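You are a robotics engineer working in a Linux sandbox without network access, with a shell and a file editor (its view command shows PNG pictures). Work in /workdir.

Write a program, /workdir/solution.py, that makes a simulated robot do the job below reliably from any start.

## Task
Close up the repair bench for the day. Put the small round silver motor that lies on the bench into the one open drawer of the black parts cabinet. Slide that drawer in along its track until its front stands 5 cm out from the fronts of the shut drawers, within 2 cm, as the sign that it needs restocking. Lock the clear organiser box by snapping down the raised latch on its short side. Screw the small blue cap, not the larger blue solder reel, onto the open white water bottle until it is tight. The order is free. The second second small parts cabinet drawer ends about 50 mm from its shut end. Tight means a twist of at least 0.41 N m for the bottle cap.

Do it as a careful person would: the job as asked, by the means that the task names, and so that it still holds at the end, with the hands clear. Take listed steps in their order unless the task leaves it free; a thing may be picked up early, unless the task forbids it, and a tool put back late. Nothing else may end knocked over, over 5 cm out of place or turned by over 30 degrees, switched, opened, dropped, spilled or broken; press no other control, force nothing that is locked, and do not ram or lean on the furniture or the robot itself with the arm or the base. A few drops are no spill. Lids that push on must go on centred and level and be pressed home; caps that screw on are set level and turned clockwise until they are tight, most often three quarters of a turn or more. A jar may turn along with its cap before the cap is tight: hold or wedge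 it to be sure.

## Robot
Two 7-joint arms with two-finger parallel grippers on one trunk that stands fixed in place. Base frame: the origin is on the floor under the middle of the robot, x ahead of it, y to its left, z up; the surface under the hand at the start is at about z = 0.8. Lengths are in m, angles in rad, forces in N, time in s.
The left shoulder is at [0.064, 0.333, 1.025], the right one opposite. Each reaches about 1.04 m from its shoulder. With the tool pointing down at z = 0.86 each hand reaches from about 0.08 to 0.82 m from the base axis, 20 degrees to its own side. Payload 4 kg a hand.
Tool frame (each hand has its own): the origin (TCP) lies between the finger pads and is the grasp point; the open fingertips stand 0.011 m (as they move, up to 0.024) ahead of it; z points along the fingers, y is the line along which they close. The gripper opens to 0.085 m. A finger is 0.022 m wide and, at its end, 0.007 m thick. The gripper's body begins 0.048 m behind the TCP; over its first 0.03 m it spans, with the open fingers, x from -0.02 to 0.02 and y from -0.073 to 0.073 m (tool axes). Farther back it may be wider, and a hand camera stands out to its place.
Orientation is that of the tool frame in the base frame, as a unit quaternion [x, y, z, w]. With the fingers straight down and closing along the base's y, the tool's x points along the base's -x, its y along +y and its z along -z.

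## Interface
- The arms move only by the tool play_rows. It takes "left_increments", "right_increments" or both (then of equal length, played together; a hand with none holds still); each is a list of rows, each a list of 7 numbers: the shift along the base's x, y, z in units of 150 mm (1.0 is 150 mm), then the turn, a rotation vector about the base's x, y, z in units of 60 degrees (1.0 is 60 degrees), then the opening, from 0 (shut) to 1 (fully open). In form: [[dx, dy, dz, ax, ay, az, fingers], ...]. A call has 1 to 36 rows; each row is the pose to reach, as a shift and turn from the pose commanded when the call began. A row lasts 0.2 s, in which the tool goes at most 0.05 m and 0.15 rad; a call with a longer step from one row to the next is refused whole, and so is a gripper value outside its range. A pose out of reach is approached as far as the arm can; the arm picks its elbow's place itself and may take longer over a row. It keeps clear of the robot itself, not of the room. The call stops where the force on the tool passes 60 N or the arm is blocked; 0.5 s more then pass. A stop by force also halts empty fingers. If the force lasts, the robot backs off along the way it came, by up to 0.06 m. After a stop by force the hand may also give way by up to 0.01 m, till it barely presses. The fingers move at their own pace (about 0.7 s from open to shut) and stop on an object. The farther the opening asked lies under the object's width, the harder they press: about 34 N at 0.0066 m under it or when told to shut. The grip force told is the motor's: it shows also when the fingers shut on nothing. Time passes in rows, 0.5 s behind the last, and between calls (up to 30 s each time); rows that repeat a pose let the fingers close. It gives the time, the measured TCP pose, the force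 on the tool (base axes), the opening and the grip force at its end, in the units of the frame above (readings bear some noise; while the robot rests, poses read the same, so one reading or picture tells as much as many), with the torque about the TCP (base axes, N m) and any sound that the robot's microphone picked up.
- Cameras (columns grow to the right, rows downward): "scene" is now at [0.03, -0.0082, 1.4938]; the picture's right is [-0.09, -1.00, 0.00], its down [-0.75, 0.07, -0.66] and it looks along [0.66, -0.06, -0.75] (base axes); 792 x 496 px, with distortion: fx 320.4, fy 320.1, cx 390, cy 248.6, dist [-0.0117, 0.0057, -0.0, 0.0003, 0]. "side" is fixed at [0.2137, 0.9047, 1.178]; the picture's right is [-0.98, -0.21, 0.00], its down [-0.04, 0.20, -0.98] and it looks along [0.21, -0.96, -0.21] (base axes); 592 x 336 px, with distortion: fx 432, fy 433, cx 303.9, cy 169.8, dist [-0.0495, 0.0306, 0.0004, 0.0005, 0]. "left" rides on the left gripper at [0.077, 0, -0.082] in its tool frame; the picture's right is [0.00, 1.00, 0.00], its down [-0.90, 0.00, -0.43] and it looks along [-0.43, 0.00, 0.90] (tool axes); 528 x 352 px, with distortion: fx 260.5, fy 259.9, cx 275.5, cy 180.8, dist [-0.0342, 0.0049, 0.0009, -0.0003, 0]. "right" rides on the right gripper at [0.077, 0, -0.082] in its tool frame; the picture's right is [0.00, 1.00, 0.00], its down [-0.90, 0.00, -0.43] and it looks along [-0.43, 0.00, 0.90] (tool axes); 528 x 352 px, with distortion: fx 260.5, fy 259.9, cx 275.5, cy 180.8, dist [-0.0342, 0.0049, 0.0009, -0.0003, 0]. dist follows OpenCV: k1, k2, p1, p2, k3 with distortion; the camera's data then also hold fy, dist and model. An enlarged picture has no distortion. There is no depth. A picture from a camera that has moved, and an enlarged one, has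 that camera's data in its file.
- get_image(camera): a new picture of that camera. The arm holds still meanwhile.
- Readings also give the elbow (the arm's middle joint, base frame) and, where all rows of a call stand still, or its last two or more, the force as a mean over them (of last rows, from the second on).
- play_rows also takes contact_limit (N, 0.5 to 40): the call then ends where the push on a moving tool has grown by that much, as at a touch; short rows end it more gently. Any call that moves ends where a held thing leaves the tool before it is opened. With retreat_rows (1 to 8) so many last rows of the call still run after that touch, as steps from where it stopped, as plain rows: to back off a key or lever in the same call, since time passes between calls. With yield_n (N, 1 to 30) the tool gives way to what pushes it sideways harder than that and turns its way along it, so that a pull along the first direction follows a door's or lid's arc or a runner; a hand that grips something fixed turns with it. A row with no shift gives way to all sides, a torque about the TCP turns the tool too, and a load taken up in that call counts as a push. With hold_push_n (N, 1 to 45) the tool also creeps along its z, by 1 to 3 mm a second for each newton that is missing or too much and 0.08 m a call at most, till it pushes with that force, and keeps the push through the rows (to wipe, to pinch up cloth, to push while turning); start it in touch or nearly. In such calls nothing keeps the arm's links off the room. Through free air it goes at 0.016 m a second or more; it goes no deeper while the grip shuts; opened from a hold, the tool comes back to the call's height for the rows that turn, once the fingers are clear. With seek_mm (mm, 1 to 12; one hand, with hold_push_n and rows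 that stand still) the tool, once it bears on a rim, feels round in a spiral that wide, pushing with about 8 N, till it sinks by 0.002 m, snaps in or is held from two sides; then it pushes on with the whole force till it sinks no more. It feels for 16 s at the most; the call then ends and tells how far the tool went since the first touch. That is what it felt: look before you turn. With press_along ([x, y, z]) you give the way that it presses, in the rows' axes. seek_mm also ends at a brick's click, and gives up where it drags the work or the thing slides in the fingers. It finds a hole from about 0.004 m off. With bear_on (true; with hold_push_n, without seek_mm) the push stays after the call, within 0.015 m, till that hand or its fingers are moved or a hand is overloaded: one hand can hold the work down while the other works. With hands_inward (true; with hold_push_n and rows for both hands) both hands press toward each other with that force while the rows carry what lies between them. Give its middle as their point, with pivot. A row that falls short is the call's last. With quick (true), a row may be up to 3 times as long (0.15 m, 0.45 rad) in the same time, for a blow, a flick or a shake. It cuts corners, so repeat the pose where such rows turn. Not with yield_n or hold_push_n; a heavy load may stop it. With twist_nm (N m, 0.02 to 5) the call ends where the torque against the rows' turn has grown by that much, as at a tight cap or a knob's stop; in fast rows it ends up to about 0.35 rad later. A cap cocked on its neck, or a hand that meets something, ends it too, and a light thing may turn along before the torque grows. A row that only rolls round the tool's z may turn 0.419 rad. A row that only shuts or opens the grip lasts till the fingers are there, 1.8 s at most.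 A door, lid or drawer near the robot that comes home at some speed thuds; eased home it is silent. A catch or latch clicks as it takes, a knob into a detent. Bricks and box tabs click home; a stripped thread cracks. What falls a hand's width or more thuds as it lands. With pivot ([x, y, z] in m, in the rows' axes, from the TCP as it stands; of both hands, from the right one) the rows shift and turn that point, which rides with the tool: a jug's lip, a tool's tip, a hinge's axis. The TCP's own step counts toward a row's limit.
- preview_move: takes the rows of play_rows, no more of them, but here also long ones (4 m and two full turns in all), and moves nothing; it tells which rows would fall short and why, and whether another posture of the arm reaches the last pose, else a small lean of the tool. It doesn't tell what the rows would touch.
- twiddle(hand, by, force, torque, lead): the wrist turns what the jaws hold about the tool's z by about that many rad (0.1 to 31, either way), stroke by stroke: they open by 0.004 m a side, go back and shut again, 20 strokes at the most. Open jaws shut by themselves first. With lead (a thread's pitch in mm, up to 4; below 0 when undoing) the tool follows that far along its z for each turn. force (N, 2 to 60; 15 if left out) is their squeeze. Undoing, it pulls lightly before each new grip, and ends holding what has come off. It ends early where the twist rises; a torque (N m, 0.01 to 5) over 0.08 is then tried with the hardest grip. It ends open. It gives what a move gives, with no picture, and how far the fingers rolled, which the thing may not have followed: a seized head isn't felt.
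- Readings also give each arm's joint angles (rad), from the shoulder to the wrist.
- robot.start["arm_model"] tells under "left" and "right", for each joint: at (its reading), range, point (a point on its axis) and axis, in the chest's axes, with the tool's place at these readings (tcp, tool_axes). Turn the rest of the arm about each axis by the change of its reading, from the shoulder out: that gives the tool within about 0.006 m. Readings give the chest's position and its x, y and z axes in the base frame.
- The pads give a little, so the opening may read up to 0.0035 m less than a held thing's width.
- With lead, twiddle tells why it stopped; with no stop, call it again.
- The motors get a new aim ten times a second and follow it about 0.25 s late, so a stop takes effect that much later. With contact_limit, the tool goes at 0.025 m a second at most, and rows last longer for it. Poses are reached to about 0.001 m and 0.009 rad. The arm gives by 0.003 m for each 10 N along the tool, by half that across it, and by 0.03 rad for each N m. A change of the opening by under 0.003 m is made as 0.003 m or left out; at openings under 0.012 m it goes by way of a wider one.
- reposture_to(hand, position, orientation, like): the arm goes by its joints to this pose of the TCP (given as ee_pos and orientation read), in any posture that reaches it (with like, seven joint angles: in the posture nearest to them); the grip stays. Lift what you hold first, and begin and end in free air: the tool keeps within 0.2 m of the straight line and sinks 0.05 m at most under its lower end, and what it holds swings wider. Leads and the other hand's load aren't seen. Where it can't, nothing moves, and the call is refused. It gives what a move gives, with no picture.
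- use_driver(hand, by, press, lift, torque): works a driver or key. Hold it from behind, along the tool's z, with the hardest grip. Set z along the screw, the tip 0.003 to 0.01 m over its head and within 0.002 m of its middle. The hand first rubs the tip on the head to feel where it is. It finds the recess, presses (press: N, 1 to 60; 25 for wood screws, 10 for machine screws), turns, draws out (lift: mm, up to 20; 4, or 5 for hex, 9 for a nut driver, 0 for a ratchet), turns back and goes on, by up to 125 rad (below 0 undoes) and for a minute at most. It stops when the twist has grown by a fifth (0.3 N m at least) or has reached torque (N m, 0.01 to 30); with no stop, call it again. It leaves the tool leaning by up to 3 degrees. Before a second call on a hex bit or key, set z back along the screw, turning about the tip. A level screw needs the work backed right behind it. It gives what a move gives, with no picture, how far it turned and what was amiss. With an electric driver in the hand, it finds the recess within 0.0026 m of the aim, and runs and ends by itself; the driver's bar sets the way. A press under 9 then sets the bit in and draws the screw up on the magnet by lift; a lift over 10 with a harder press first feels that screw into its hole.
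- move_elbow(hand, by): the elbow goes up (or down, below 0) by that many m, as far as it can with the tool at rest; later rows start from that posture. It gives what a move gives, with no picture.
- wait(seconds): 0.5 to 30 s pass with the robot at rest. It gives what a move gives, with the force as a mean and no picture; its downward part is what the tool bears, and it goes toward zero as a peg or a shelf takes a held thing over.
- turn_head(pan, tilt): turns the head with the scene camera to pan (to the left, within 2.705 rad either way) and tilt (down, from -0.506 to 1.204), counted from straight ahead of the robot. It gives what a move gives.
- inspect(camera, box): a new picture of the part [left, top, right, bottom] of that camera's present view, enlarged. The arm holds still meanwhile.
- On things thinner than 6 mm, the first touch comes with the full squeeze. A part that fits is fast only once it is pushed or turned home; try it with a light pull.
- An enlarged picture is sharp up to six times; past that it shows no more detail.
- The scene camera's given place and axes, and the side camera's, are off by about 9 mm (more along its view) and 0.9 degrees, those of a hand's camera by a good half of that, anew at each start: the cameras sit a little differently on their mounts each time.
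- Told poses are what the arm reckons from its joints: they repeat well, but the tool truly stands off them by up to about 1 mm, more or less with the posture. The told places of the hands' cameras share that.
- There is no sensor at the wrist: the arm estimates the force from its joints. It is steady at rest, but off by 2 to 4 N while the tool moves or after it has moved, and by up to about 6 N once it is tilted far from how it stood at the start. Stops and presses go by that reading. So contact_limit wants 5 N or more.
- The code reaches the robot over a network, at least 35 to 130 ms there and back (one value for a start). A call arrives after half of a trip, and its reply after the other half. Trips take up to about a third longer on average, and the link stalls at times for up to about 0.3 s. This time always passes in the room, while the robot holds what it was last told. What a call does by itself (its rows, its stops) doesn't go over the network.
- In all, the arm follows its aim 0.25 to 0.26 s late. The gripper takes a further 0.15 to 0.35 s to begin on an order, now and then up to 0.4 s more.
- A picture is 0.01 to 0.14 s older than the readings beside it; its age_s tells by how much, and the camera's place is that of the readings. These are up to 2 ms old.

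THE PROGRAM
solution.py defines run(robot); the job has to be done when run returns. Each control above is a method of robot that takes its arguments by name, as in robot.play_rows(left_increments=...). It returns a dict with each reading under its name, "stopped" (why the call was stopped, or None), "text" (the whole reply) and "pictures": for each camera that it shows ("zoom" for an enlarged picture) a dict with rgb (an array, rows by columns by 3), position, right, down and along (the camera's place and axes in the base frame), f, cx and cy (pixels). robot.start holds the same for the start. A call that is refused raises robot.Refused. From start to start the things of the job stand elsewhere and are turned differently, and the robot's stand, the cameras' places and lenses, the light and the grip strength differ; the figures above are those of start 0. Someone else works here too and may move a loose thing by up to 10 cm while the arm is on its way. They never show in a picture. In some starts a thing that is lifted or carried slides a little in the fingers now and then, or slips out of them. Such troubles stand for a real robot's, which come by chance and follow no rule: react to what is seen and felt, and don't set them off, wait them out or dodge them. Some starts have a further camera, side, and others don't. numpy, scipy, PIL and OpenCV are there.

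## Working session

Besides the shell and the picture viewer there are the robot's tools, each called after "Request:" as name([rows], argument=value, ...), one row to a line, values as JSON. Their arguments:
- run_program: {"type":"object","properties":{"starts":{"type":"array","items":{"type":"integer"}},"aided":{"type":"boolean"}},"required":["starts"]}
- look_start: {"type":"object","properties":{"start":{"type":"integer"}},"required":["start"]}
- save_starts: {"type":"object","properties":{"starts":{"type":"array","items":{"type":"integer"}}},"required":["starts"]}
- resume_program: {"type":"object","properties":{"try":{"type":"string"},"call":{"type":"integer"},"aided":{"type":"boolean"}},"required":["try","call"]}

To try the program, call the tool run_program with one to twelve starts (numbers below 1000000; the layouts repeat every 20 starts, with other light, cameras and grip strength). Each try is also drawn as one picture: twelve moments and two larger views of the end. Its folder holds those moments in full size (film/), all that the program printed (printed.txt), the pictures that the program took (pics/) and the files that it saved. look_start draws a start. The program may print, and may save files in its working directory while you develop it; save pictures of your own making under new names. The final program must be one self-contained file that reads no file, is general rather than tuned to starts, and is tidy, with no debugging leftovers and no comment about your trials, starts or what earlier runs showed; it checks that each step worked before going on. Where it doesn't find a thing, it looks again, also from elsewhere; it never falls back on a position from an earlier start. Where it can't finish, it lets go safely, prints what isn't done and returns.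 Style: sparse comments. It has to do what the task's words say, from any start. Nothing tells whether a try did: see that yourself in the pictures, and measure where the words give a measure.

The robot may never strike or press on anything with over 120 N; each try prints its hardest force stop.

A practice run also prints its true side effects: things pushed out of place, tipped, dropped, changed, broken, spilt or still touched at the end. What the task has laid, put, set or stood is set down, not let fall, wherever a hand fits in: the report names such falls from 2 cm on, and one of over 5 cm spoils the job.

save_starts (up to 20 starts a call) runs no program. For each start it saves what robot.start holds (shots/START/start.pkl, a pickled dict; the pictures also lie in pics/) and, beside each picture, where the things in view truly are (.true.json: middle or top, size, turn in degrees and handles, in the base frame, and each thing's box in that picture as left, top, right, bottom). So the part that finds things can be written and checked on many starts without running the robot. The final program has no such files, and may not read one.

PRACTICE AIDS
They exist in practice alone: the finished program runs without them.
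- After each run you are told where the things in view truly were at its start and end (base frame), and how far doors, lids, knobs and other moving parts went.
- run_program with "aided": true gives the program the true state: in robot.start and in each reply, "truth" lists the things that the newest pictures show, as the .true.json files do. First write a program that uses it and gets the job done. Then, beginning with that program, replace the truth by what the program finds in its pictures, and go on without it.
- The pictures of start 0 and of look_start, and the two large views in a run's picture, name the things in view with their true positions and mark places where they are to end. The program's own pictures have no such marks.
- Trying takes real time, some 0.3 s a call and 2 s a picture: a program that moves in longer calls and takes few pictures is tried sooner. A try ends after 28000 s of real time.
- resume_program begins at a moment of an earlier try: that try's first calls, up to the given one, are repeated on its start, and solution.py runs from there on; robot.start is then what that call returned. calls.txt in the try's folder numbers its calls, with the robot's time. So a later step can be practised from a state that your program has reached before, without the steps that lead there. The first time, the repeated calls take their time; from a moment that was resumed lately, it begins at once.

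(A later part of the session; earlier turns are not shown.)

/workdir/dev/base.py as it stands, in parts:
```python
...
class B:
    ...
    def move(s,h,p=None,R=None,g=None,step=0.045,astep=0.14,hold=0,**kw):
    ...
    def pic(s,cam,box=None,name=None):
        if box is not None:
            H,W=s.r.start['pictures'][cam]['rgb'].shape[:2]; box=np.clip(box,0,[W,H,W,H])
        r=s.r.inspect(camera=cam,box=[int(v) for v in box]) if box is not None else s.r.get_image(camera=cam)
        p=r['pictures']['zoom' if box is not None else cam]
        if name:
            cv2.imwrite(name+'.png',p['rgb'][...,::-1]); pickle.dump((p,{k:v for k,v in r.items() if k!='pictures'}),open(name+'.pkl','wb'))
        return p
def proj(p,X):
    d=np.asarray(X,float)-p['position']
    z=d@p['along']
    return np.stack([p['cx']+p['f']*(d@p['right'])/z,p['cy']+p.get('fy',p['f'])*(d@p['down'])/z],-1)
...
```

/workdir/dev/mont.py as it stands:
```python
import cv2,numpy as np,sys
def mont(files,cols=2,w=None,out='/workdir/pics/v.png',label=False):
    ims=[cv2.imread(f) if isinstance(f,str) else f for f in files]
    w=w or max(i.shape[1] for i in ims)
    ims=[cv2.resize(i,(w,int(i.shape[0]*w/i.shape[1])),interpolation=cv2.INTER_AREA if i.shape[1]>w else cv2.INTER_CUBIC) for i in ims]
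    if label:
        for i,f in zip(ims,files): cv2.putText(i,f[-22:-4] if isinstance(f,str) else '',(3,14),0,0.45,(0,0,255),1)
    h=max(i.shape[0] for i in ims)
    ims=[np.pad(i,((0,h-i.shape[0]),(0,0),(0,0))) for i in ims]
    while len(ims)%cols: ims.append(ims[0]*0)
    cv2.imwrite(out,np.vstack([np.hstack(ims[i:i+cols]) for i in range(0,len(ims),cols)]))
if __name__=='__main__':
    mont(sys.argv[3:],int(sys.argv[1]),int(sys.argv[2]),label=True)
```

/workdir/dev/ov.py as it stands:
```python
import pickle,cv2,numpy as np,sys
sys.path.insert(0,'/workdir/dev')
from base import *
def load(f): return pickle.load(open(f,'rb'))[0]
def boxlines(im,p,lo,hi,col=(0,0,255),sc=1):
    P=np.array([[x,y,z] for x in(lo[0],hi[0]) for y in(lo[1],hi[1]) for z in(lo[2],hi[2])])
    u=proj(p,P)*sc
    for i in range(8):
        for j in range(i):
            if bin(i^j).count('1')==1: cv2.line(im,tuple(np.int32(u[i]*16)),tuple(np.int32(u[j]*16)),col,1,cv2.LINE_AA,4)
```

View /workdir/pics/v.png

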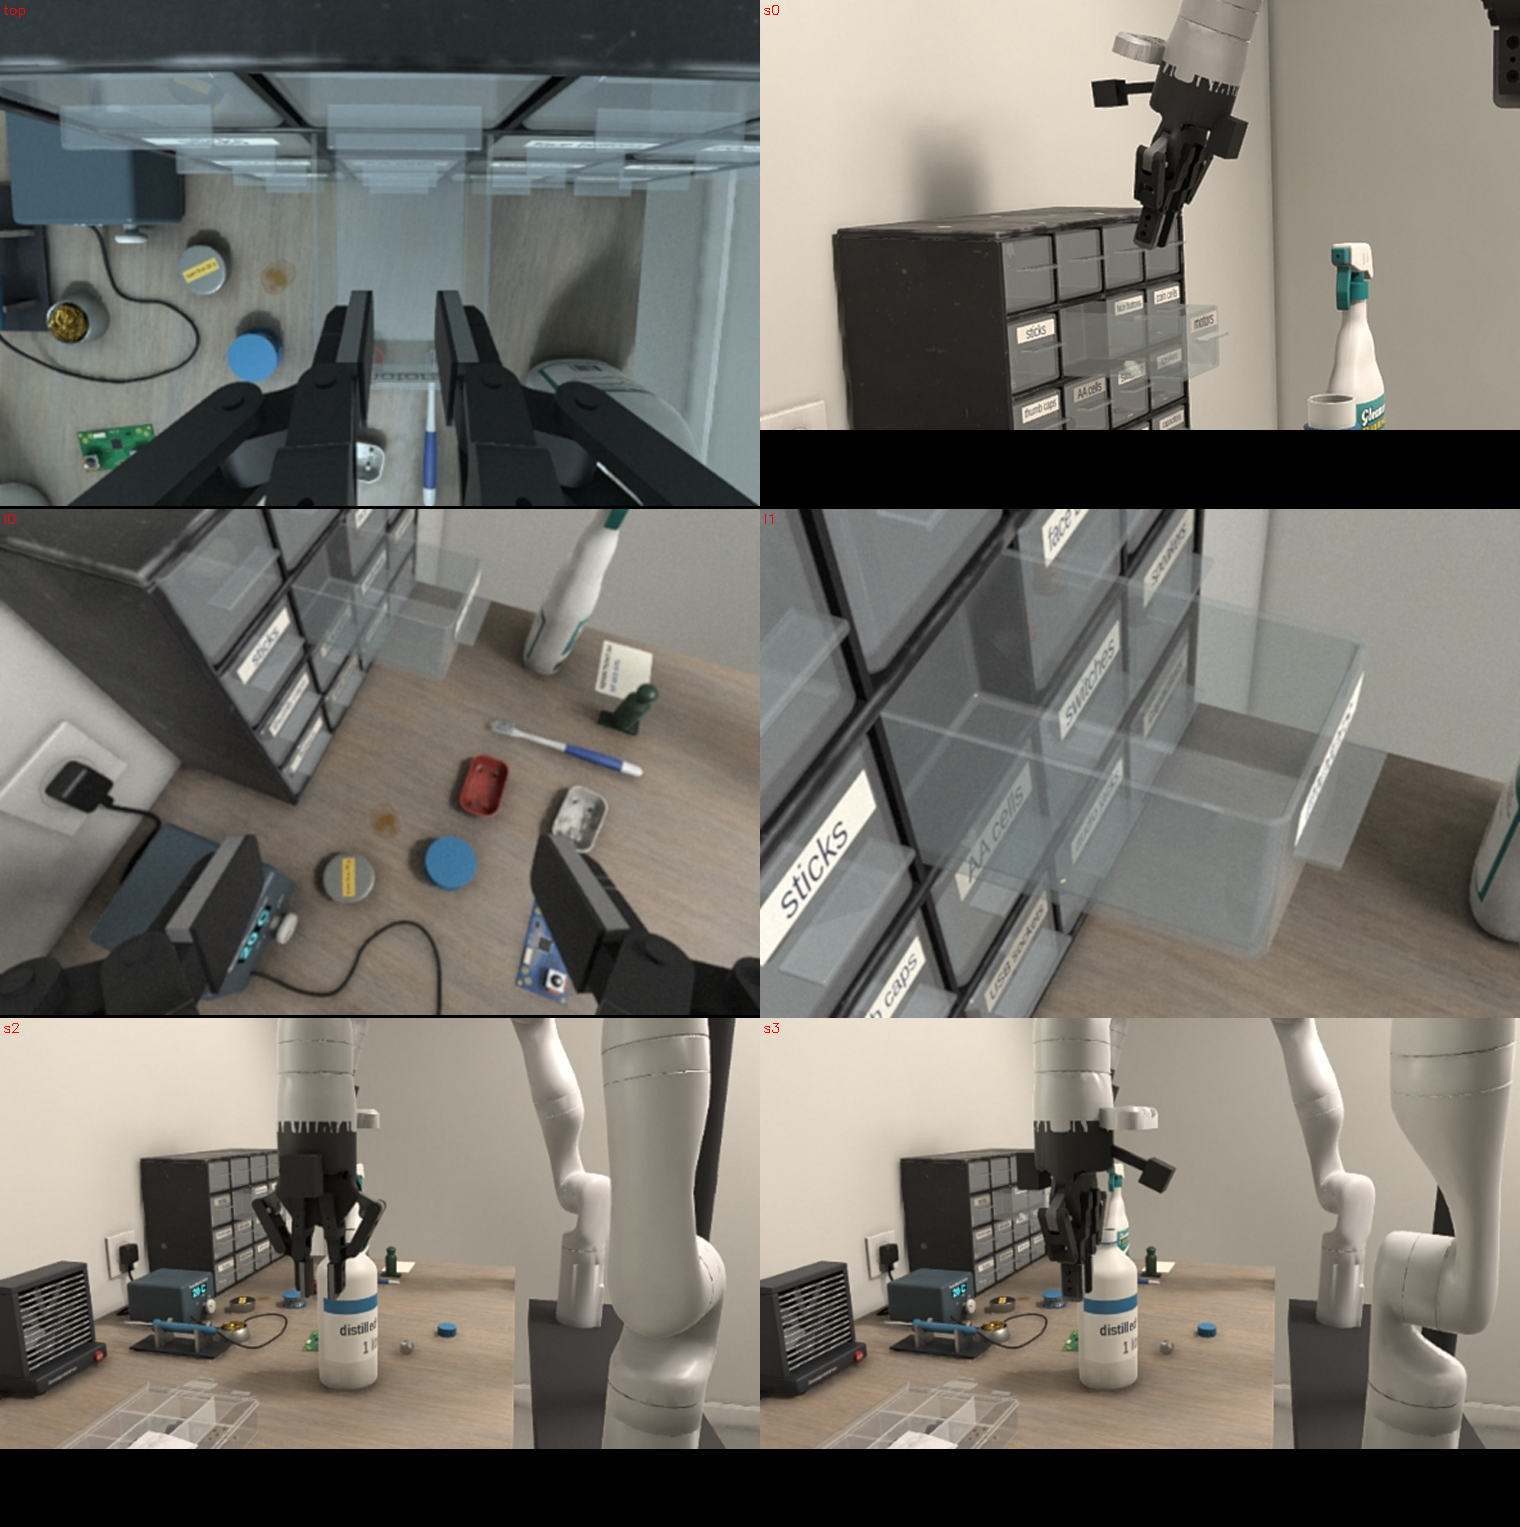

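```bash
cd /workdir; cat > dev/kin.py <<'E'
import numpy as np,pickle
from scipy.spatial.transform import Rotation as Rot
from scipy.optimize import least_squares
S=pickle.load(open('/workdir/shots/0/start.pkl','rb'))
FWD=Rot.from_quat([1,0,0,0])
def ori(yaw,lean=0,to=0):
    return Rot.from_rotvec(lean*np.array([np.sin(to),-np.cos(to),0]))*Rot.from_rotvec([0,0,yaw])*FWD
class K:
    def __init__(s,h):
        m=S['arm_model'][h]; s.at=np.array(m['at']); s.rng=np.array(m['range']); s.pt=np.array(m['point'])+[0,0,1.0249]; s.ax=np.array(m['axis']); s.ax/=np.linalg.norm(s.ax,axis=1)[:,None]
        s.tcp=np.array(m['tcp'])+[0,0,1.0249]; s.R=np.array(m['tool_axes']).T
    def fk(s,q):
        Rs=Rot.from_rotvec(s.ax*(q-s.at)[:,None]).as_matrix(); R=np.eye(3); t=np.zeros(3); P=[]
        for i in range(7):
            P.append(R@s.pt[i]+t); t=t+R@(s.pt[i]-Rs[i]@s.pt[i]); R=R@Rs[i]
        return R@s.tcp+t,R@s.R,np.array(P)
    def ik(s,p,R,q0):
        Rm=R.as_matrix()
        def f(q):
            a,b,P=s.fk(q); mid=s.rng.mean(1); half=np.ptp(s.rng,axis=1)/2
            return np.r_[(a-p)*100,Rot.from_matrix(b@Rm.T).as_rotvec()*30,0.3*((q-mid)/half)**3,2*(P[3,2]-1.45)]
        r=least_squares(f,np.clip(q0,s.rng[:,0]+.01,s.rng[:,1]-.01),bounds=s.rng.T,max_nfev=60)
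        return r.x,np.linalg.norm(r.fun[:6]),np.min(np.minimum(r.x-s.rng[:,0],s.rng[:,1]-r.x))
if __name__=='__main__':
    np.set_printoptions(precision=2,suppress=True,linewidth=150)
    k=K('right'); rng=np.random.default_rng(0)
    print(ori(0,np.pi/2,0).as_matrix())
    for b in [(0.25,0.24),(0.3,0.05),(0.2,0.0),(0.38,0.0),(0.41,0.34),(0.57,0.19),(0.3,-0.08)]:
        for flip in (0,np.pi):
            out=[]
            for phi in (0.3,0.7,1.1,1.5,1.9,2.2):
                best=None
                for back in (0,0.12):
                    p=np.array([b[0]-back*np.cos(phi),b[1]-back*np.sin(phi),0.986])
                    res=[k.ik(p,ori(phi+flip,np.pi/2,phi),np.array([0.6,0.3,0,1.8,a,1.2,c])) for a,c in((-1.5,-1.5),(-1.5,1.5),(1.5,1.5),(1.5,-1.5))]
                    q,e,m=max(res,key=lambda r:r[2]-10*r[1])
                    if best is None or m-10*e<best[2]-10*best[1]: best=(q,e,m)
                out.append('%.1f:%s'%(phi,'%.2f/z%.2f'%(best[2],k.fk(best[0])[2][3,2]) if best[1]<0.1 else '--'))
                if phi==1.5: qq=best[0]
            print(b,'down' if flip else 'up  ',' '.join(out),qq)
E
time python3 dev/kin.py
```

```text
[[ 0.  0.  1.]
 [ 0. -1.  0.]
 [ 1.  0. -0.]]
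(0.25, 0.24) up   0.3:0.48/z1.26 0.7:0.09/z1.30 1.1:-- 1.5:-- 1.9:0.14/z1.29 2.2:0.48/z1.26 [-0.12  1.95 -1.61  2.53  3.05  0.89 -1.14]
(0.25, 0.24) down 0.3:0.49/z1.26 0.7:0.26/z1.30 1.1:-- 1.5:-- 1.9:0.41/z1.29 2.2:0.49/z1.26 [-0.12  1.95 -1.61  2.53  3.05  0.89  2.  ]
(0.3, 0.05) up   0.3:0.00/z1.30 0.7:-- 1.1:-- 1.5:-- 1.9:0.12/z1.27 2.2:0.31/z1.27 [-1.03  1.64 -1.33  2.53 -1.25  0.08  3.05]
(0.3, 0.05) down 0.3:0.17/z1.30 0.7:-- 1.1:-- 1.5:-- 1.9:0.35/z1.30 2.2:0.34/z1.26 [-0.89  1.29 -0.97  2.53 -1.45  0.59  0.19]
(0.2, 0.0) up   0.3:0.15/z1.28 0.7:-- 1.1:-- 1.5:-- 1.9:0.01/z1.29 2.2:0.30/z1.30 [-0.71  1.84 -1.34  2.53 -3.05  0.17 -1.3 ]
(0.2, 0.0) down 0.3:0.14/z1.30 0.7:-- 1.1:-- 1.5:-- 1.9:0.01/z1.29 2.2:0.29/z1.30 [-0.71  1.84 -1.34  2.53 -3.05  0.17  1.84]
(0.38, 0.0) up   0.3:-- 0.7:-- 1.1:-- 1.5:0.00/z1.29 1.9:0.25/z1.28 2.2:0.21/z1.22 [-0.1   0.88 -0.23  2.34 -1.7   1.4  -3.05]
(0.38, 0.0) down 0.3:-- 0.7:-- 1.1:-- 1.5:0.19/z1.30 1.9:0.43/z1.25 2.2:0.25/z1.20 [-0.05  0.87 -0.16  2.34 -1.7   1.46  0.08]
(0.41, 0.34) up   0.3:0.65/z1.24 0.7:0.14/z1.29 1.1:0.00/z1.22 1.5:0.16/z1.29 1.9:0.61/z1.24 2.2:0.38/z1.13 [ 0.74  0.89  0.14  2.02 -2.3   1.49  2.89]
(0.41, 0.34) down 0.3:0.65/z1.24 0.7:0.49/z1.29 1.1:-- 1.5:0.52/z1.29 1.9:0.62/z1.23 2.2:0.38/z1.13 [ 0.58  0.89 -0.09  2.01 -2.26  1.36 -0.14]
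(0.57, 0.19) up   0.3:0.15/z1.29 0.7:0.11/z1.27 1.1:0.10/z1.28 1.5:0.84/z1.25 1.9:0.39/z1.16 2.2:-- [-0.07  1.02 -0.41  1.7   1.51 -1.17 -0.42]
(0.57, 0.19) down 0.3:0.53/z1.29 0.7:0.09/z1.29 1.1:0.33/z1.30 1.5:0.65/z1.26 1.9:0.39/z1.16 2.2:-- [ 0.13  0.97 -0.09  1.71 -1.76  1.39 -0.45]
(0.3, -0.08) up   0.3:-- 0.7:-- 1.1:-- 1.5:-- 1.9:0.31/z1.28 2.2:0.32/z1.24 [-1.05  1.57 -1.28  2.53 -1.24  0.16  3.05]
(0.3, -0.08) down 0.3:-- 0.7:-- 1.1:-- 1.5:-- 1.9:0.33/z1.30 2.2:0.34/z1.23 [-0.83  1.15 -0.8   2.53 -1.42  0.8   0.18]
real	0m46.779s
user	0m46.588s
sys	0m0.212s
```

```bash
cd /workdir; cat >> dev/base.py <<'E'
FWD=Rot.from_quat([1,0,0,0])
def ori(yaw,lean=0,to=0):
    return Rot.from_rotvec(lean*np.array([np.sin(to),-np.cos(to),0]))*Rot.from_rotvec([0,0,yaw])*FWD
E
cat dev/base.py > solution.py; cat >> solution.py <<'E'
def st(b,tag,h='left'):
    l=b.last
    r=b.r.get_image(camera='side')
    t=[t for t in r['truth'] if t['name'] in('water bottle','bottle cap')]
    print(tag,l[h+'_ee_pos'],'q7',l[h+'_joint angles'][6],'F',l[h+'_wrist_force'],'T',l[h+'_wrist_torque'][2],'Tr',l['right_wrist_torque'][2],'w',l[h+'_gripper_width'],l[h+'_grasp_force'],(l['stopped'] or '')[:60],l.get('heard'),[(x.get('centre'),x.get('yaw'),x.get('tilt')) for x in t])
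def run(robot):
    b=B(robot)
    b.move('right',[0.4,-0.3,1.2],ori(1.5)); b.move('right',[0.42,-0.3,1.2],ori(-0.5))
    b.move('left',[0.32,0.1,1.2],ori(-1.5))
    R=ori(0.5)
    b.move('left',[0.32,-0.04,1.15],R)
    b.move('left',[0.32,-0.04,0.826],R,g=0.7)
    b.move('left',g=0,hold=4)
    b.move('left',[0.32,-0.04,1.12],R)
    b.move('left',[0.45,0.33,1.15],ori(1.8))
    phi=1.6; d=np.array([np.cos(phi),np.sin(phi),0]); c=np.array([0.442,0.17,0])
    RR=ori(phi-np.pi,np.pi/2,phi)
    b.move('right',c-0.12*d+[0,0,1.17],ori(phi-np.pi,0.8,phi)); print(b.last['right_joint angles'])
    b.move('right',c-0.0*d+[0,0,1.15],RR); print(b.last['right_joint angles'])
    b.move('right',c+[0,0,1.02],RR); print(b.last['right_joint angles'],b.last['right_elbow']); st(b,'r','right')
    b.move('right',c+[0,0,0.993],RR,step=0.005,hold=2); st(b,'r','right')
    b.move('right',g=0,hold=4); st(b,'rgrip','right')
    p=b.pic('side'); u=proj(p,[0.442,0.17,1.03]); box=[u[0]-90,u[1]-55,u[0]+90,u[1]+55]
    b.pic('side',box,name='l0')
    R=ori(2.2)
    b.move('left',[0.442,0.17,1.15],R); 
    b.move('left',[0.442,0.17,1.058],R,hold=2); st(b,'over')
    b.move('left',[0.442,0.17,1.03],R,step=0.002,contact_limit=6); st(b,'touch')
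    b.pic('side',box,name='l1'); b.pic('scene',name='l2')
    for a in [1.0]*4+[0.2]+[0.1]*12:
        n=int(np.ceil(a/0.1))
        rows=[[0,0,0,0,0,-a*k/n/(np.pi/3),0] for k in range(1,n+1)]
        b.last=robot.play_rows(left_increments=rows+rows[-1:]*2,hold_push_n=8); st(b,'turn')
        if b.last['stopped'] or b.last['left_joint angles'][6]>2.9: break
    b.pic('side',box,name='l3')
    b.move('left',g=0.7,hold=3); st(b,'open')
    b.move('left',[0.442,0.17,1.15]); st(b,'end')
E
```

```text
(no output)
```

Request:
run_program(starts=[0], aided=true)

```text
start 0: the program ran to its end; ended at 76 s after 64 calls; force stops 0; side effects: water bottle is still touched; water bottle/cap is still touched; picture: runs/007_start0/film.png
truly, at the start (base frame, m): rumble motor middle [0.375, 0.052, 0.81], turned -94.0 degrees; second second small parts cabinet drawer inside top [0.787, -0.282, 0.958], turned -90.0 degrees; second second small parts cabinet drawer middle [0.785, -0.282, 0.975], slid to 0.1248 (shut 0.0, open 0.125); organiser latch middle [0.597, 0.315, 0.845], turned to 80.0 degrees (shut 0.0, open 80.0); water bottle middle [0.442, 0.17, 0.914], turned -103.0 degrees; bottle cap middle [0.32, -0.04, 0.808], turned -90.0 degrees
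truly, at the end (base frame, m): rumble motor middle [0.375, 0.052, 0.81], turned -94.0 degrees; second second small parts cabinet drawer inside top [0.787, -0.282, 0.958], turned -90.0 degrees; second second small parts cabinet drawer middle [0.785, -0.282, 0.975], slid to 0.1248 (shut 0.0, open 0.125); organiser latch middle [0.597, 0.315, 0.845], turned to 80.0 degrees (shut 0.0, open 80.0); water bottle middle [0.443, 0.171, 0.914], turned -103.0 degrees; bottle cap middle [0.442, 0.172, 1.032], turned 58.0 degrees; circuit board middle [0.53, 0.04, 0.809], turned -82.0 degrees; diamond four-key contact pad middle [0.551, 0.353, 0.805], turned -90.0 degrees; wide four-key contact pad middle [0.545, 0.36, 0.803], turned -90.0 degrees; controller bumper middle [0.588, 0.342, 0.806], turned -90.0 degrees; compartment divider middle [0.54, 0.391, 0.821], turned -90.0 degrees; lipped trigger middle [0.597, 0.357, 0.806], turned -90.0 degrees; domed trigger middle [0.61, 0.344, 0.806], turned -90.0 degrees; two-pin trigger middle [0.585, 0.37, 0.806], turned -90.0 degrees; glossy ribbed trigger middle [0.58, 0.407, 0.834], turned -90.0 degrees; half-round trigger middle [0.608, 0.364, 0.806], turned -90.0 degrees
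truly, parts that move: second second small parts cabinet drawer slides from 0 (shut) to 125 (open) mm: 124.8 at the start, 124.8 to 124.8 on the way, 124.8 at the end; organiser latch turns from 0 (shut) to 80 (open) degrees: 80 at the start, 80 to 80 on the way, 80 at the end; spray bottle trigger turns from 0 (shut) to 20 (open) degrees: -0 at the start, -0 to -0 on the way, -0 at the end; organiser lid turns from 0 (shut) to 185 (open) degrees: -0 at the start, -0 to -0 on the way, -0 at the end
 0.171, 1.032], 138.0, 1)]
turn [0.4421, 0.1717, 1.0497] q7 1.641 F [-4.7, 3.9, 9.1] T 0.09 Tr -0.15 w 0.0335 34.3  None [([0.443, 0.171, 0.914], -103.0, 0), ([0.443, 0.171, 1.032], 127.0, 0)]
turn [0.4419, 0.1715, 1.0497] q7 1.737 F [-3.7, 2.8, 8.9] T 0.07 Tr -0.13 w 0.0335 33.7  None [([0.443, 0.171, 0.914], -103.0, 0), ([0.442, 0.171, 1.032], 121.0, 0)]
turn [0.4421, 0.1718, 1.0497] q7 1.831 F [-1.8, 3.7, 7.4] T 0.12 Tr -0.25 w 0.0335 34.0  None [([0.443, 0.171, 0.914], -103.0, 0), ([0.442, 0.172, 1.032], 116.0, 0)]
turn [0.4421, 0.1715, 1.0496] q7 1.93 F [-3.2, 2.9, 7.4] T 0.14 Tr -0.32 w 0.0335 33.8  None [([0.443, 0.171, 0.914], -103.0, 0), ([0.442, 0.171, 1.032], 110.0, 0)]
turn [0.4421, 0.1721, 1.0496] q7 2.026 F [-3.4, 4.1, 7.6] T 0.07 Tr -0.25 w 0.0335 33.5  None [([0.443, 0.171, 0.914], -103.0, 0), ([0.442, 0.172, 1.032], 104.0, 1)]
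turn [0.4422, 0.172, 1.0497] q7 2.119 F [-3.9, 3.9, 8.7] T 0.06 Tr -0.28 w 0.0335 33.4  None [([0.443, 0.171, 0.914], -103.0, 0), ([0.442, 0.172, 1.032], 98.0, 0)]
turn [0.4422, 0.172, 1.0497] q7 2.217 F [-3.6, 4.5, 8.1] T -0.05 Tr -0.2 w 0.0335 34.1  None [([0.443, 0.171, 0.914], -103.0, 0), ([0.442, 0.172, 1.032], 93.0, 0)]
turn [0.4423, 0.1716, 1.0497] q7 2.314 F [-2.6, 2.5, 8.1] T -0.01 Tr -0.13 w 0.0335 34.0  None [([0.443, 0.171, 0.914], -103.0, 0), ([0.443, 0.171, 1.032], 87.0, 0)]
turn [0.4423, 0.1717, 1.0496] q7 2.403 F [-3.2, 4.0, 6.2] T 0.11 Tr -0.26 w 0.0335 33.5  None [([0.443, 0.171, 0.914], -103.0, 0), ([0.443, 0.172, 1.032], 81.0, 0)]
turn [0.442, 0.1718, 1.0496] q7 2.503 F [-3.3, 4.0, 10.3] T 0.1 Tr -0.14 w 0.0335 33.4  None [([0.443, 0.171, 0.914], -103.0, 0), ([0.442, 0.172, 1.032], 75.0, 1)]
turn [0.4422, 0.1718, 1.0497] q7 2.594 F [-2.3, 4.7, 7.9] T 0.05 Tr -0.28 w 0.0335 34.7  None [([0.443, 0.171, 0.914], -103.0, 0), ([0.442, 0.172, 1.032], 70.0, 0)]
turn [0.442, 0.1716, 1.0496] q7 2.697 F [-2.8, 3.3, 8.1] T 0.05 Tr -0.15 w 0.0335 33.5  None [([0.443, 0.171, 0.914], -103.0, 0), ([0.442, 0.171, 1.032], 64.0, 0)]
turn [0.4422, 0.1721, 1.0497] q7 2.787 F [-2.4, 3.7, 7.9] T 0.09 Tr -0.26 w 0.0335 33.7  None [([0.443, 0.171, 0.914], -103.0, 0), ([0.442, 0.172, 1.032], 58.0, 0)]
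open [0.442, 0.1722, 1.0498] q7 2.786 F [-0.5, 0.2, -0.2] T 0.06 Tr -0.2 w 0.0595 0.0  None [([0.443, 0.171, 0.914], -103.0, 0), ([0.442, 0.172, 1.032], 58.0, 1)]
end [0.4421, 0.167, 1.1455] q7 2.779 F [-0.7, 0.2, -0.2] T -0.05 Tr -0.14 w 0.0595 0.0  None [([0.443, 0.171, 0.914], -103.0, 0), ([0.442, 0.172, 1.032], 58.0, 1)]
```

```bash
cd /workdir/runs/007_start0; cat printed.txt | head -14; python3 ../../dev/mont.py 2 700 l0.png l1.png l2.png l3.png
```

```text
[0.667, 0.279, 0.393, 1.445, -0.911, 1.312, -1.649]
[0.534, 0.557, 0.119, 1.848, -1.916, 1.342, -0.71]
[0.536, 0.834, 0.122, 1.913, -2.002, 1.492, -0.4] [0.331, -0.1751, 1.3071]
r [0.4418, 0.1697, 1.0203] q7 -0.4 F [-0.9, -2.2, -1.4] T 0.04 Tr 0.04 w 0.0853 0.1  None [([0.442, 0.17, 0.914], -103.0, 0), ([0.451, 0.331, 1.132], -16.0, 1)]
r [0.4418, 0.1708, 0.9923] q7 -0.356 F [-1.9, -3.1, 0.8] T -0.19 Tr -0.19 w 0.0853 0.1  None [([0.442, 0.17, 0.914], -103.0, 0), ([0.451, 0.331, 1.132], -16.0, 1)]
rgrip [0.442, 0.1697, 1.0124] q7 -0.361 F [-2.1, -7.5, 25.2] T -0.27 Tr -0.27 w 0.0319 31.7  None [([0.442, 0.171, 0.914], -103.0, 0), ([0.45, 0.33, 1.133], -16.0, 1)]
over [0.4419, 0.1694, 1.0572] q7 -2.243 F [-1.3, 0.8, 0.8] T 0.04 Tr -0.29 w 0.0335 33.6  None [([0.442, 0.171, 0.914], -103.0, 0), ([0.442, 0.169, 1.04], 7.0, 0)]
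touch [0.4425, 0.1691, 1.0535] q7 -2.243 F [-1.8, -0.7, -0.1] T 0.0 Tr -0.37 w 0.0335 33.9 stopped in row 5 (left hand): the force on the tool changed  None [([0.442, 0.171, 0.914], -103.0, 0), ([0.442, 0.169, 1.036], 7.0, 0)]
turn [0.4423, 0.1716, 1.0497] q7 -1.36 F [-2.8, 2.9, 7.6] T 0.09 Tr -0.53 w 0.0335 33.6  None [([0.442, 0.171, 0.914], -103.0, 0), ([0.443, 0.172, 1.032], -50.0, 1)]
turn [0.4424, 0.1715, 1.0497] q7 -0.443 F [-3.8, 4.0, 7.7] T 0.07 Tr -0.2 w 0.0335 33.8  None [([0.442, 0.171, 0.914], -103.0, 0), ([0.443, 0.172, 1.032], -107.0, 1)]
turn [0.4421, 0.1708, 1.0495] q7 0.499 F [-4.9, 2.3, 9.4] T 0.14 Tr -0.11 w 0.0335 34.0  None [([0.442, 0.171, 0.914], -103.0, 0), ([0.442, 0.171, 1.032], -164.0, 1)]
turn [0.4425, 0.1713, 1.0495] q7 1.454 F [-4.5, 3.7, 9.3] T 0.13 Tr -0.16 w 0.0335 33.1  None [([0.443, 0.171, 0.914], -103.0, 0), ([0.443, 0.171, 1.032], 138.0, 1)]
turn [0.4421, 0.1717, 1.0497] q7 1.641 F [-4.7, 3.9, 9.1] T 0.09 Tr -0.15 w 0.0335 34.3  None [([0.443, 0.171, 0.914], -103.0, 0), ([0.443, 0.171, 1.032], 127.0, 0)]
turn [0.4419, 0.1715, 1.0497] q7 1.737 F [-3.7, 2.8, 8.9] T 0.07 Tr -0.13 w 0.0335 33.7  None [([0.443, 0.171, 0.914], -103.0, 0), ([0.442, 0.171, 1.032], 121.0, 0)]
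```

View /workdir/pics/v.png

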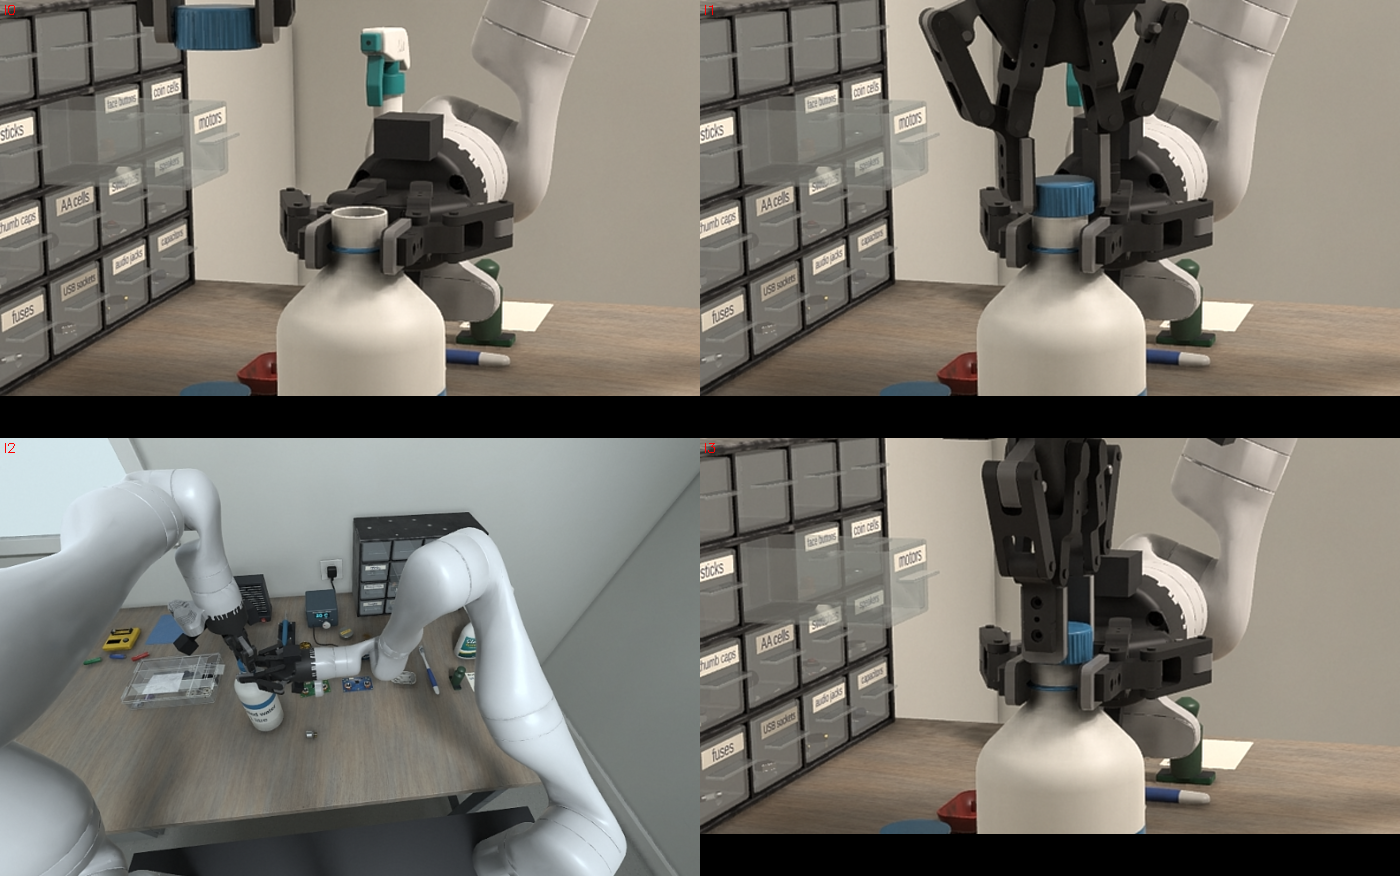

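```bash
cd /workdir; python3 - <<'E'
import sys; sys.path.insert(0,'dev')
from ov import *
p=load('runs/003_start0/b_bottle.pkl'); im=p['rgb'].astype(float); print(im.shape,p['f'])
# left silhouette by strongest horizontal gradient
g=cv2.GaussianBlur(im,(0,0),0.8); gx=np.linalg.norm(np.gradient(g,axis=1),axis=2)
c=np.array([0.442,0.17,1.028]); u=proj(p,c); print(u)
D=np.linalg.norm((c-p['position'])[:2]); s=((c-p['position'])@p['along'])/p['f']
for v in range(150,335,8):
    R=np.argmax(gx[v,380:460])+380; L=np.argmax(gx[v,175:260])+175
    print(v,L,R,'r %.4f'%((R-313.5)*s*(1+0.2*(v-66)*s/0.78)),'z %.4f'%(1.028-(v-65.5)*s/0.978))
E
```

```text
(335, 592, 3) 2411.5
[299.84110089  55.32594648]
150 212 395 r 0.0266 z 1.0000
158 212 387 r 0.0240 z 0.9974
166 213 397 r 0.0273 z 0.9947
174 213 395 r 0.0266 z 0.9921
182 225 403 r 0.0293 z 0.9894
190 217 411 r 0.0319 z 0.9868
198 209 419 r 0.0345 z 0.9841
206 201 427 r 0.0372 z 0.9815
214 195 433 r 0.0392 z 0.9788
222 190 438 r 0.0408 z 0.9762
230 187 441 r 0.0419 z 0.9735
238 184 443 r 0.0425 z 0.9709
246 183 444 r 0.0429 z 0.9682
254 182 445 r 0.0433 z 0.9656
262 182 445 r 0.0433 z 0.9629
270 182 445 r 0.0433 z 0.9603
278 183 445 r 0.0433 z 0.9576
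286 183 445 r 0.0434 z 0.9550
294 183 445 r 0.0434 z 0.9523
302 183 445 r 0.0434 z 0.9497
310 183 445 r 0.0434 z 0.9470
318 183 445 r 0.0435 z 0.9444
326 184 445 r 0.0435 z 0.9417
334 184 445 r 0.0435 z 0.9391
```

```bash
cd /workdir; python3 - <<'E'
s=open('solution.py').read()
s=s.replace("b.move('right',c+[0,0,0.993],RR,step=0.005,hold=2); st(b,'r','right')","b.move('right',c+[0.0015,0,0.99],RR,step=0.005,hold=2); st(b,'r','right'); b.move('right',c+[0.0015,0,0.97],RR,step=0.002,contact_limit=8); st(b,'r','right')")
open('solution.py','w').write(s)
E
```

```text
(no output)
```

Request:
run_program(starts=[0], aided=true)

```text
start 0: the program ran to its end; ended at 77 s after 66 calls; force stops 0; side effects: water bottle is still touched; picture: runs/008_start0/film.png
truly, at the start (base frame, m): rumble motor middle [0.375, 0.052, 0.81], turned -94.0 degrees; second second small parts cabinet drawer inside top [0.787, -0.282, 0.958], turned -90.0 degrees; second second small parts cabinet drawer middle [0.785, -0.282, 0.975], slid to 0.1248 (shut 0.0, open 0.125); organiser latch middle [0.597, 0.315, 0.845], turned to 80.0 degrees (shut 0.0, open 80.0); water bottle middle [0.442, 0.17, 0.914], turned -103.0 degrees; bottle cap middle [0.32, -0.04, 0.808], turned -90.0 degrees
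truly, at the end (base frame, m): rumble motor middle [0.376, 0.051, 0.81], turned -94.0 degrees; second second small parts cabinet drawer inside top [0.787, -0.282, 0.958], turned -90.0 degrees; second second small parts cabinet drawer middle [0.785, -0.282, 0.975], slid to 0.1248 (shut 0.0, open 0.125); organiser latch middle [0.597, 0.315, 0.845], turned to 80.0 degrees (shut 0.0, open 80.0); water bottle middle [0.443, 0.17, 0.914], turned -103.0 degrees; circuit board middle [0.53, 0.04, 0.809], turned -82.0 degrees; diamond four-key contact pad middle [0.551, 0.353, 0.805], turned -90.0 degrees; wide four-key contact pad middle [0.545, 0.36, 0.803], turned -90.0 degrees; controller bumper middle [0.588, 0.342, 0.806], turned -90.0 degrees; compartment divider middle [0.54, 0.391, 0.821], turned -90.0 degrees; lipped trigger middle [0.597, 0.357, 0.806], turned -90.0 degrees; domed trigger middle [0.61, 0.344, 0.806], turned -90.0 degrees; two-pin trigger middle [0.585, 0.37, 0.806], turned -90.0 degrees; half-round trigger middle [0.608, 0.364, 0.806], turned -90.0 degrees; glossy ribbed trigger middle [0.58, 0.407, 0.834], turned -90.0 degrees; brass wool middle [0.685, 0.066, 0.815], turned -70.0 degrees
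truly, parts that move: second second small parts cabinet drawer slides from 0 (shut) to 125 (open) mm: 124.8 at the start, 124.8 to 124.8 on the way, 124.8 at the end; organiser latch turns from 0 (shut) to 80 (open) degrees: 80 at the start, 80 to 80 on the way, 80 at the end; spray bottle trigger turns from 0 (shut) to 20 (open) degrees: -0 at the start, -0 to -0 on the way, -0 at the end
5 (left hand): the force on the tool changed  None [([0.442, 0.17, 0.914], -103.0, 0)]
turn [0.4429, 0.1689, 1.0516] q7 -1.384 F [-1.7, 0.5, 7.5] T 0.11 Tr -0.3 w 0.0 24.1  None [([0.442, 0.17, 0.914], -103.0, 0)]
turn [0.4432, 0.1678, 1.0516] q7 -0.449 F [-2.0, -2.6, 8.4] T 0.04 Tr -0.34 w 0.0 24.0  None [([0.442, 0.17, 0.914], -103.0, 0)]
turn [0.4437, 0.1696, 1.0517] q7 0.487 F [0.9, 1.0, 9.8] T -0.02 Tr -0.29 w 0.0 23.9  None [([0.442, 0.17, 0.914], -103.0, 0)]
turn [0.4433, 0.1692, 1.0517] q7 1.44 F [-1.9, -1.0, 7.7] T -0.05 Tr 0.01 w 0.0 23.4  None [([0.442, 0.17, 0.914], -103.0, 0)]
turn [0.4435, 0.1689, 1.0517] q7 1.63 F [1.0, -1.5, 7.6] T 0.05 Tr -0.07 w 0.0 24.1  None [([0.442, 0.17, 0.914], -103.0, 0)]
turn [0.4436, 0.1688, 1.0517] q7 1.728 F [2.3, -1.2, 7.6] T 0.08 Tr -0.14 w 0.0 24.3  None [([0.442, 0.17, 0.914], -103.0, 0)]
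turn [0.4436, 0.1684, 1.052] q7 1.817 F [1.6, -1.8, 9.1] T 0.09 Tr -0.13 w 0.0 23.7  None [([0.442, 0.17, 0.914], -103.0, 0)]
turn [0.4438, 0.1682, 1.0519] q7 1.916 F [2.0, -0.4, 6.9] T 0.06 Tr -0.16 w 0.0 23.9  None [([0.442, 0.17, 0.914], -103.0, 0)]
turn [0.4439, 0.1681, 1.0519] q7 2.018 F [0.7, -2.7, 7.4] T -0.01 Tr -0.19 w 0.0 24.1  None [([0.442, 0.17, 0.914], -103.0, 0)]
turn [0.4436, 0.168, 1.052] q7 2.108 F [1.5, -2.9, 8.5] T -0.09 Tr -0.19 w 0.0 23.6  None [([0.442, 0.17, 0.914], -103.0, 0)]
turn [0.4433, 0.1679, 1.052] q7 2.203 F [1.5, -3.0, 7.7] T 0.1 Tr -0.23 w 0.0 24.0  None [([0.442, 0.17, 0.914], -103.0, 0)]
turn [0.443, 0.1678, 1.0517] q7 2.295 F [-1.3, -3.1, 9.7] T 0.11 Tr -0.21 w 0.0 23.9  None [([0.442, 0.17, 0.914], -103.0, 0)]
turn [0.4431, 0.1677, 1.0517] q7 2.4 F [-1.0, -2.9, 8.4] T -0.04 Tr -0.09 w 0.0 24.6  None [([0.442, 0.17, 0.914], -103.0, 0)]
turn [0.443, 0.1674, 1.0518] q7 2.484 F [-1.7, -2.7, 8.0] T 0.04 Tr -0.07 w 0.0 24.1  None [([0.442, 0.17, 0.914], -103.0, 0)]
turn [0.4429, 0.1677, 1.0517] q7 2.585 F [-1.8, -2.7, 7.8] T 0.0 Tr -0.2 w 0.0 23.8  None [([0.442, 0.17, 0.914], -103.0, 0)]
turn [0.4429, 0.1673, 1.0517] q7 2.674 F [-0.7, -1.6, 7.7] T 0.14 Tr -0.18 w 0.0 27.3  None [([0.442, 0.17, 0.914], -103.0, 0)]
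turn [0.4426, 0.1669, 1.0517] q7 2.772 F [-2.1, -1.6, 8.8] T 0.04 Tr -0.14 w 0.0 27.5  None [([0.442, 0.17, 0.914], -103.0, 0)]
open [0.4424, 0.1672, 1.0515] q7 2.772 F [-1.3, 0.6, -1.8] T 0.0 Tr 0.01 w 0.0601 0.2  None [([0.442, 0.17, 0.914], -103.0, 0)]
end [0.4412, 0.1725, 1.1448] q7 2.78 F [-1.7, 0.0, -0.4] T 0.03 Tr 0.03 w 0.0601 0.0  None [([0.442, 0.17, 0.914], -103.0, 0)]
```

```bash
cd /workdir/runs/008_start0; cat printed.txt | head -16; python3 ../../dev/mont.py 2 600 l1.png l3.png
```

```text
[0.588, 0.276, 0.284, 1.445, -0.881, 1.286, -1.665]
[0.454, 0.552, 0.065, 1.84, -1.857, 1.365, -0.724]
[0.485, 0.831, 0.047, 1.908, -1.976, 1.44, -0.377] [0.337, -0.1901, 1.3081]
r [0.4409, 0.1705, 1.0196] q7 -0.377 F [-1.9, -2.7, -0.6] T -0.28 Tr -0.28 w 0.0853 0.1  None [([0.442, 0.17, 0.914], -103.0, 0)]
r [0.4433, 0.1696, 0.9902] q7 -0.339 F [-0.6, -3.2, -0.3] T 0.0 Tr 0.0 w 0.0853 0.0  None [([0.442, 0.17, 0.914], -103.0, 0)]
r [0.4429, 0.17, 0.97] q7 -0.288 F [-1.2, -3.7, 0.0] T -0.13 Tr -0.13 w 0.0853 0.2  None [([0.442, 0.17, 0.914], -103.0, 0)]
rgrip [0.4428, 0.1699, 0.9704] q7 -0.291 F [-3.9, -4.0, 1.1] T -0.15 Tr -0.15 w 0.0825 33.4  None [([0.443, 0.17, 0.914], -103.0, 0)]
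over [0.4418, 0.1692, 1.0588] q7 -2.297 F [-1.7, -0.6, -0.9] T -0.06 Tr -0.08 w 0.0 27.0  None [([0.443, 0.17, 0.914], -103.0, 0)]
touch [0.4415, 0.1694, 1.0517] q7 -2.293 F [-1.3, -0.7, 3.3] T -0.03 Tr 0.0 w 0.0 23.7 stopped in row 5 (left hand): the force on the tool changed  None [([0.442, 0.17, 0.914], -103.0, 0)]
turn [0.4429, 0.1689, 1.0516] q7 -1.384 F [-1.7, 0.5, 7.5] T 0.11 Tr -0.3 w 0.0 24.1  None [([0.442, 0.17, 0.914], -103.0, 0)]
turn [0.4432, 0.1678, 1.0516] q7 -0.449 F [-2.0, -2.6, 8.4] T 0.04 Tr -0.34 w 0.0 24.0  None [([0.442, 0.17, 0.914], -103.0, 0)]
turn [0.4437, 0.1696, 1.0517] q7 0.487 F [0.9, 1.0, 9.8] T -0.02 Tr -0.29 w 0.0 23.9  None [([0.442, 0.17, 0.914], -103.0, 0)]
turn [0.4433, 0.1692, 1.0517] q7 1.44 F [-1.9, -1.0, 7.7] T -0.05 Tr 0.01 w 0.0 23.4  None [([0.442, 0.17, 0.914], -103.0, 0)]
turn [0.4435, 0.1689, 1.0517] q7 1.63 F [1.0, -1.5, 7.6] T 0.05 Tr -0.07 w 0.0 24.1  None [([0.442, 0.17, 0.914], -103.0, 0)]
turn [0.4436, 0.1688, 1.0517] q7 1.728 F [2.3, -1.2, 7.6] T 0.08 Tr -0.14 w 0.0 24.3  None [([0.442, 0.17, 0.914], -103.0, 0)]
turn [0.4436, 0.1684, 1.052] q7 1.817 F [1.6, -1.8, 9.1] T 0.09 Tr -0.13 w 0.0 23.7  None [([0.442, 0.17, 0.914], -103.0, 0)]
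```

View /workdir/pics/v.png

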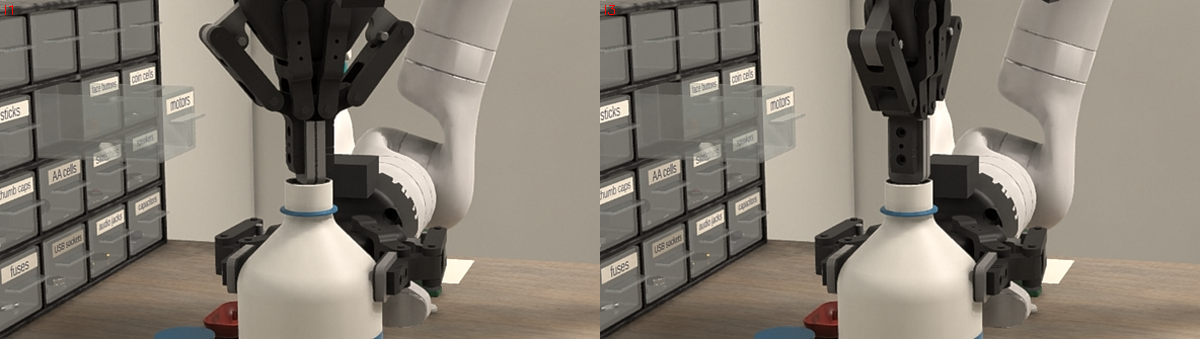

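View /workdir/runs/008_start0/film.png

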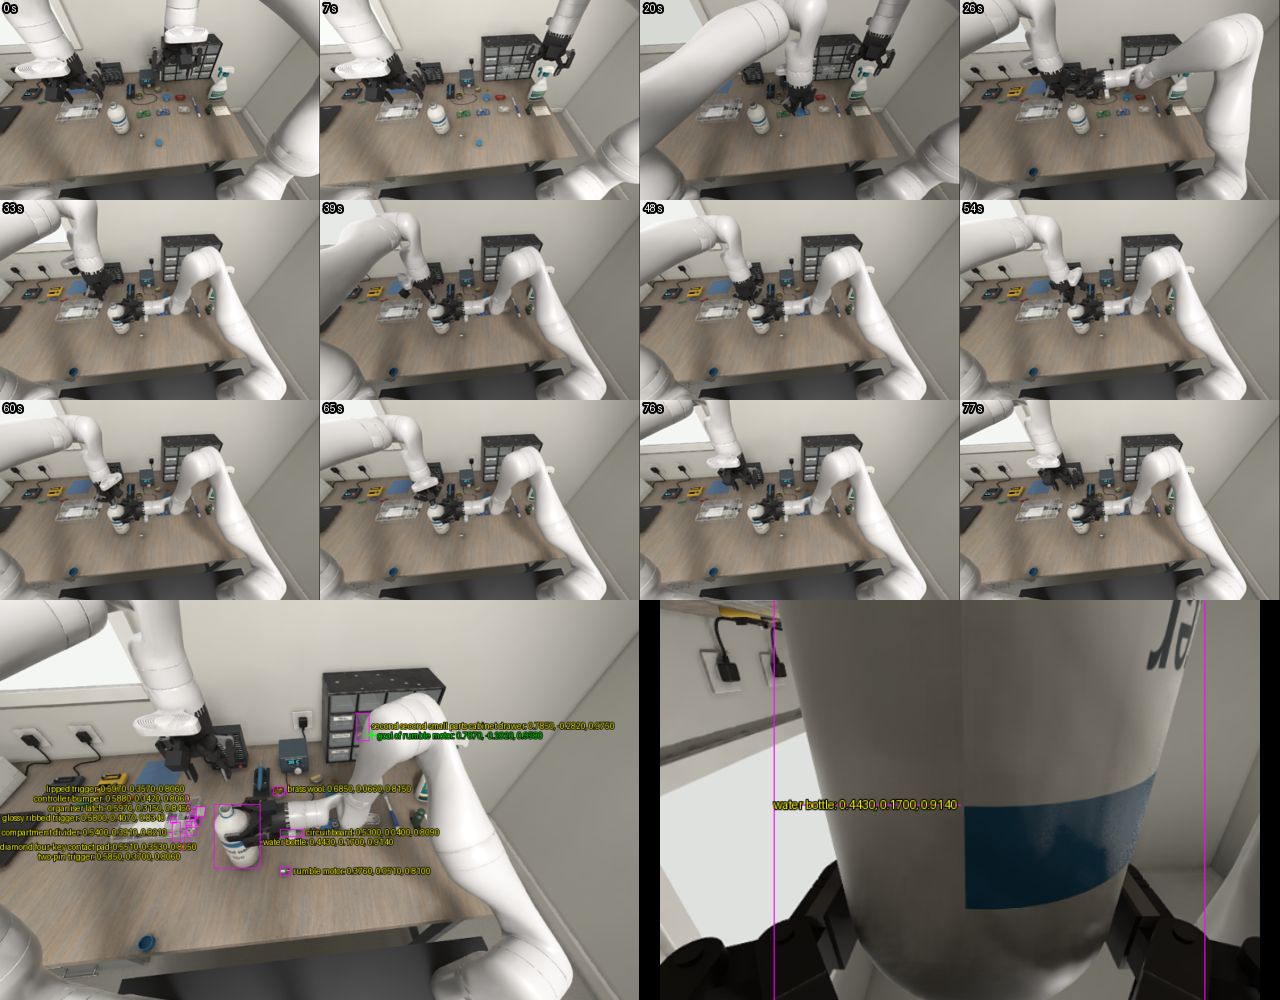

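```bash
cd /workdir/runs/008_start0; head -14 calls.txt; ls film; diff <(head -12 calls.txt) <(head -12 ../007_start0/calls.txt)
```

```text
1 3.0 s play_rows
2 6.7 s play_rows
3 9.7 s play_rows
4 13.3 s play_rows
5 15.5 s play_rows
6 17.8 s play_rows
7 19.8 s play_rows
8 21.2 s play_rows
9 23.8 s play_rows
10 25.9 s play_rows
11 27.4 s play_rows
12 27.5 s get_image
13 29.7 s play_rows
14 29.9 s get_image
00_0s.png
01_7s.png
02_20s.png
03_26s.png
04_33s.png
05_39s.png
06_48s.png
07_54s.png
08_60s.png
09_65s.png
10_76s.png
11_77s.png
1,12c1,12
< 1 3.0 s play_rows
< 2 6.7 s play_rows
< 3 9.7 s play_rows
< 4 13.3 s play_rows
< 5 15.5 s play_rows
< 6 17.8 s play_rows
< 7 19.8 s play_rows
< 8 21.2 s play_rows
< 9 23.8 s play_rows
< 10 25.9 s play_rows
< 11 27.4 s play_rows
< 12 27.5 s get_image
---
> 1 3.1 s play_rows
> 2 6.8 s play_rows
> 3 10.0 s play_rows
> 4 13.8 s play_rows
> 5 16.0 s play_rows
> 6 18.2 s play_rows
> 7 20.2 s play_rows
> 8 22.9 s play_rows
> 9 25.5 s play_rows
> 10 27.5 s play_rows
> 11 28.7 s play_rows
> 12 28.8 s get_image
```

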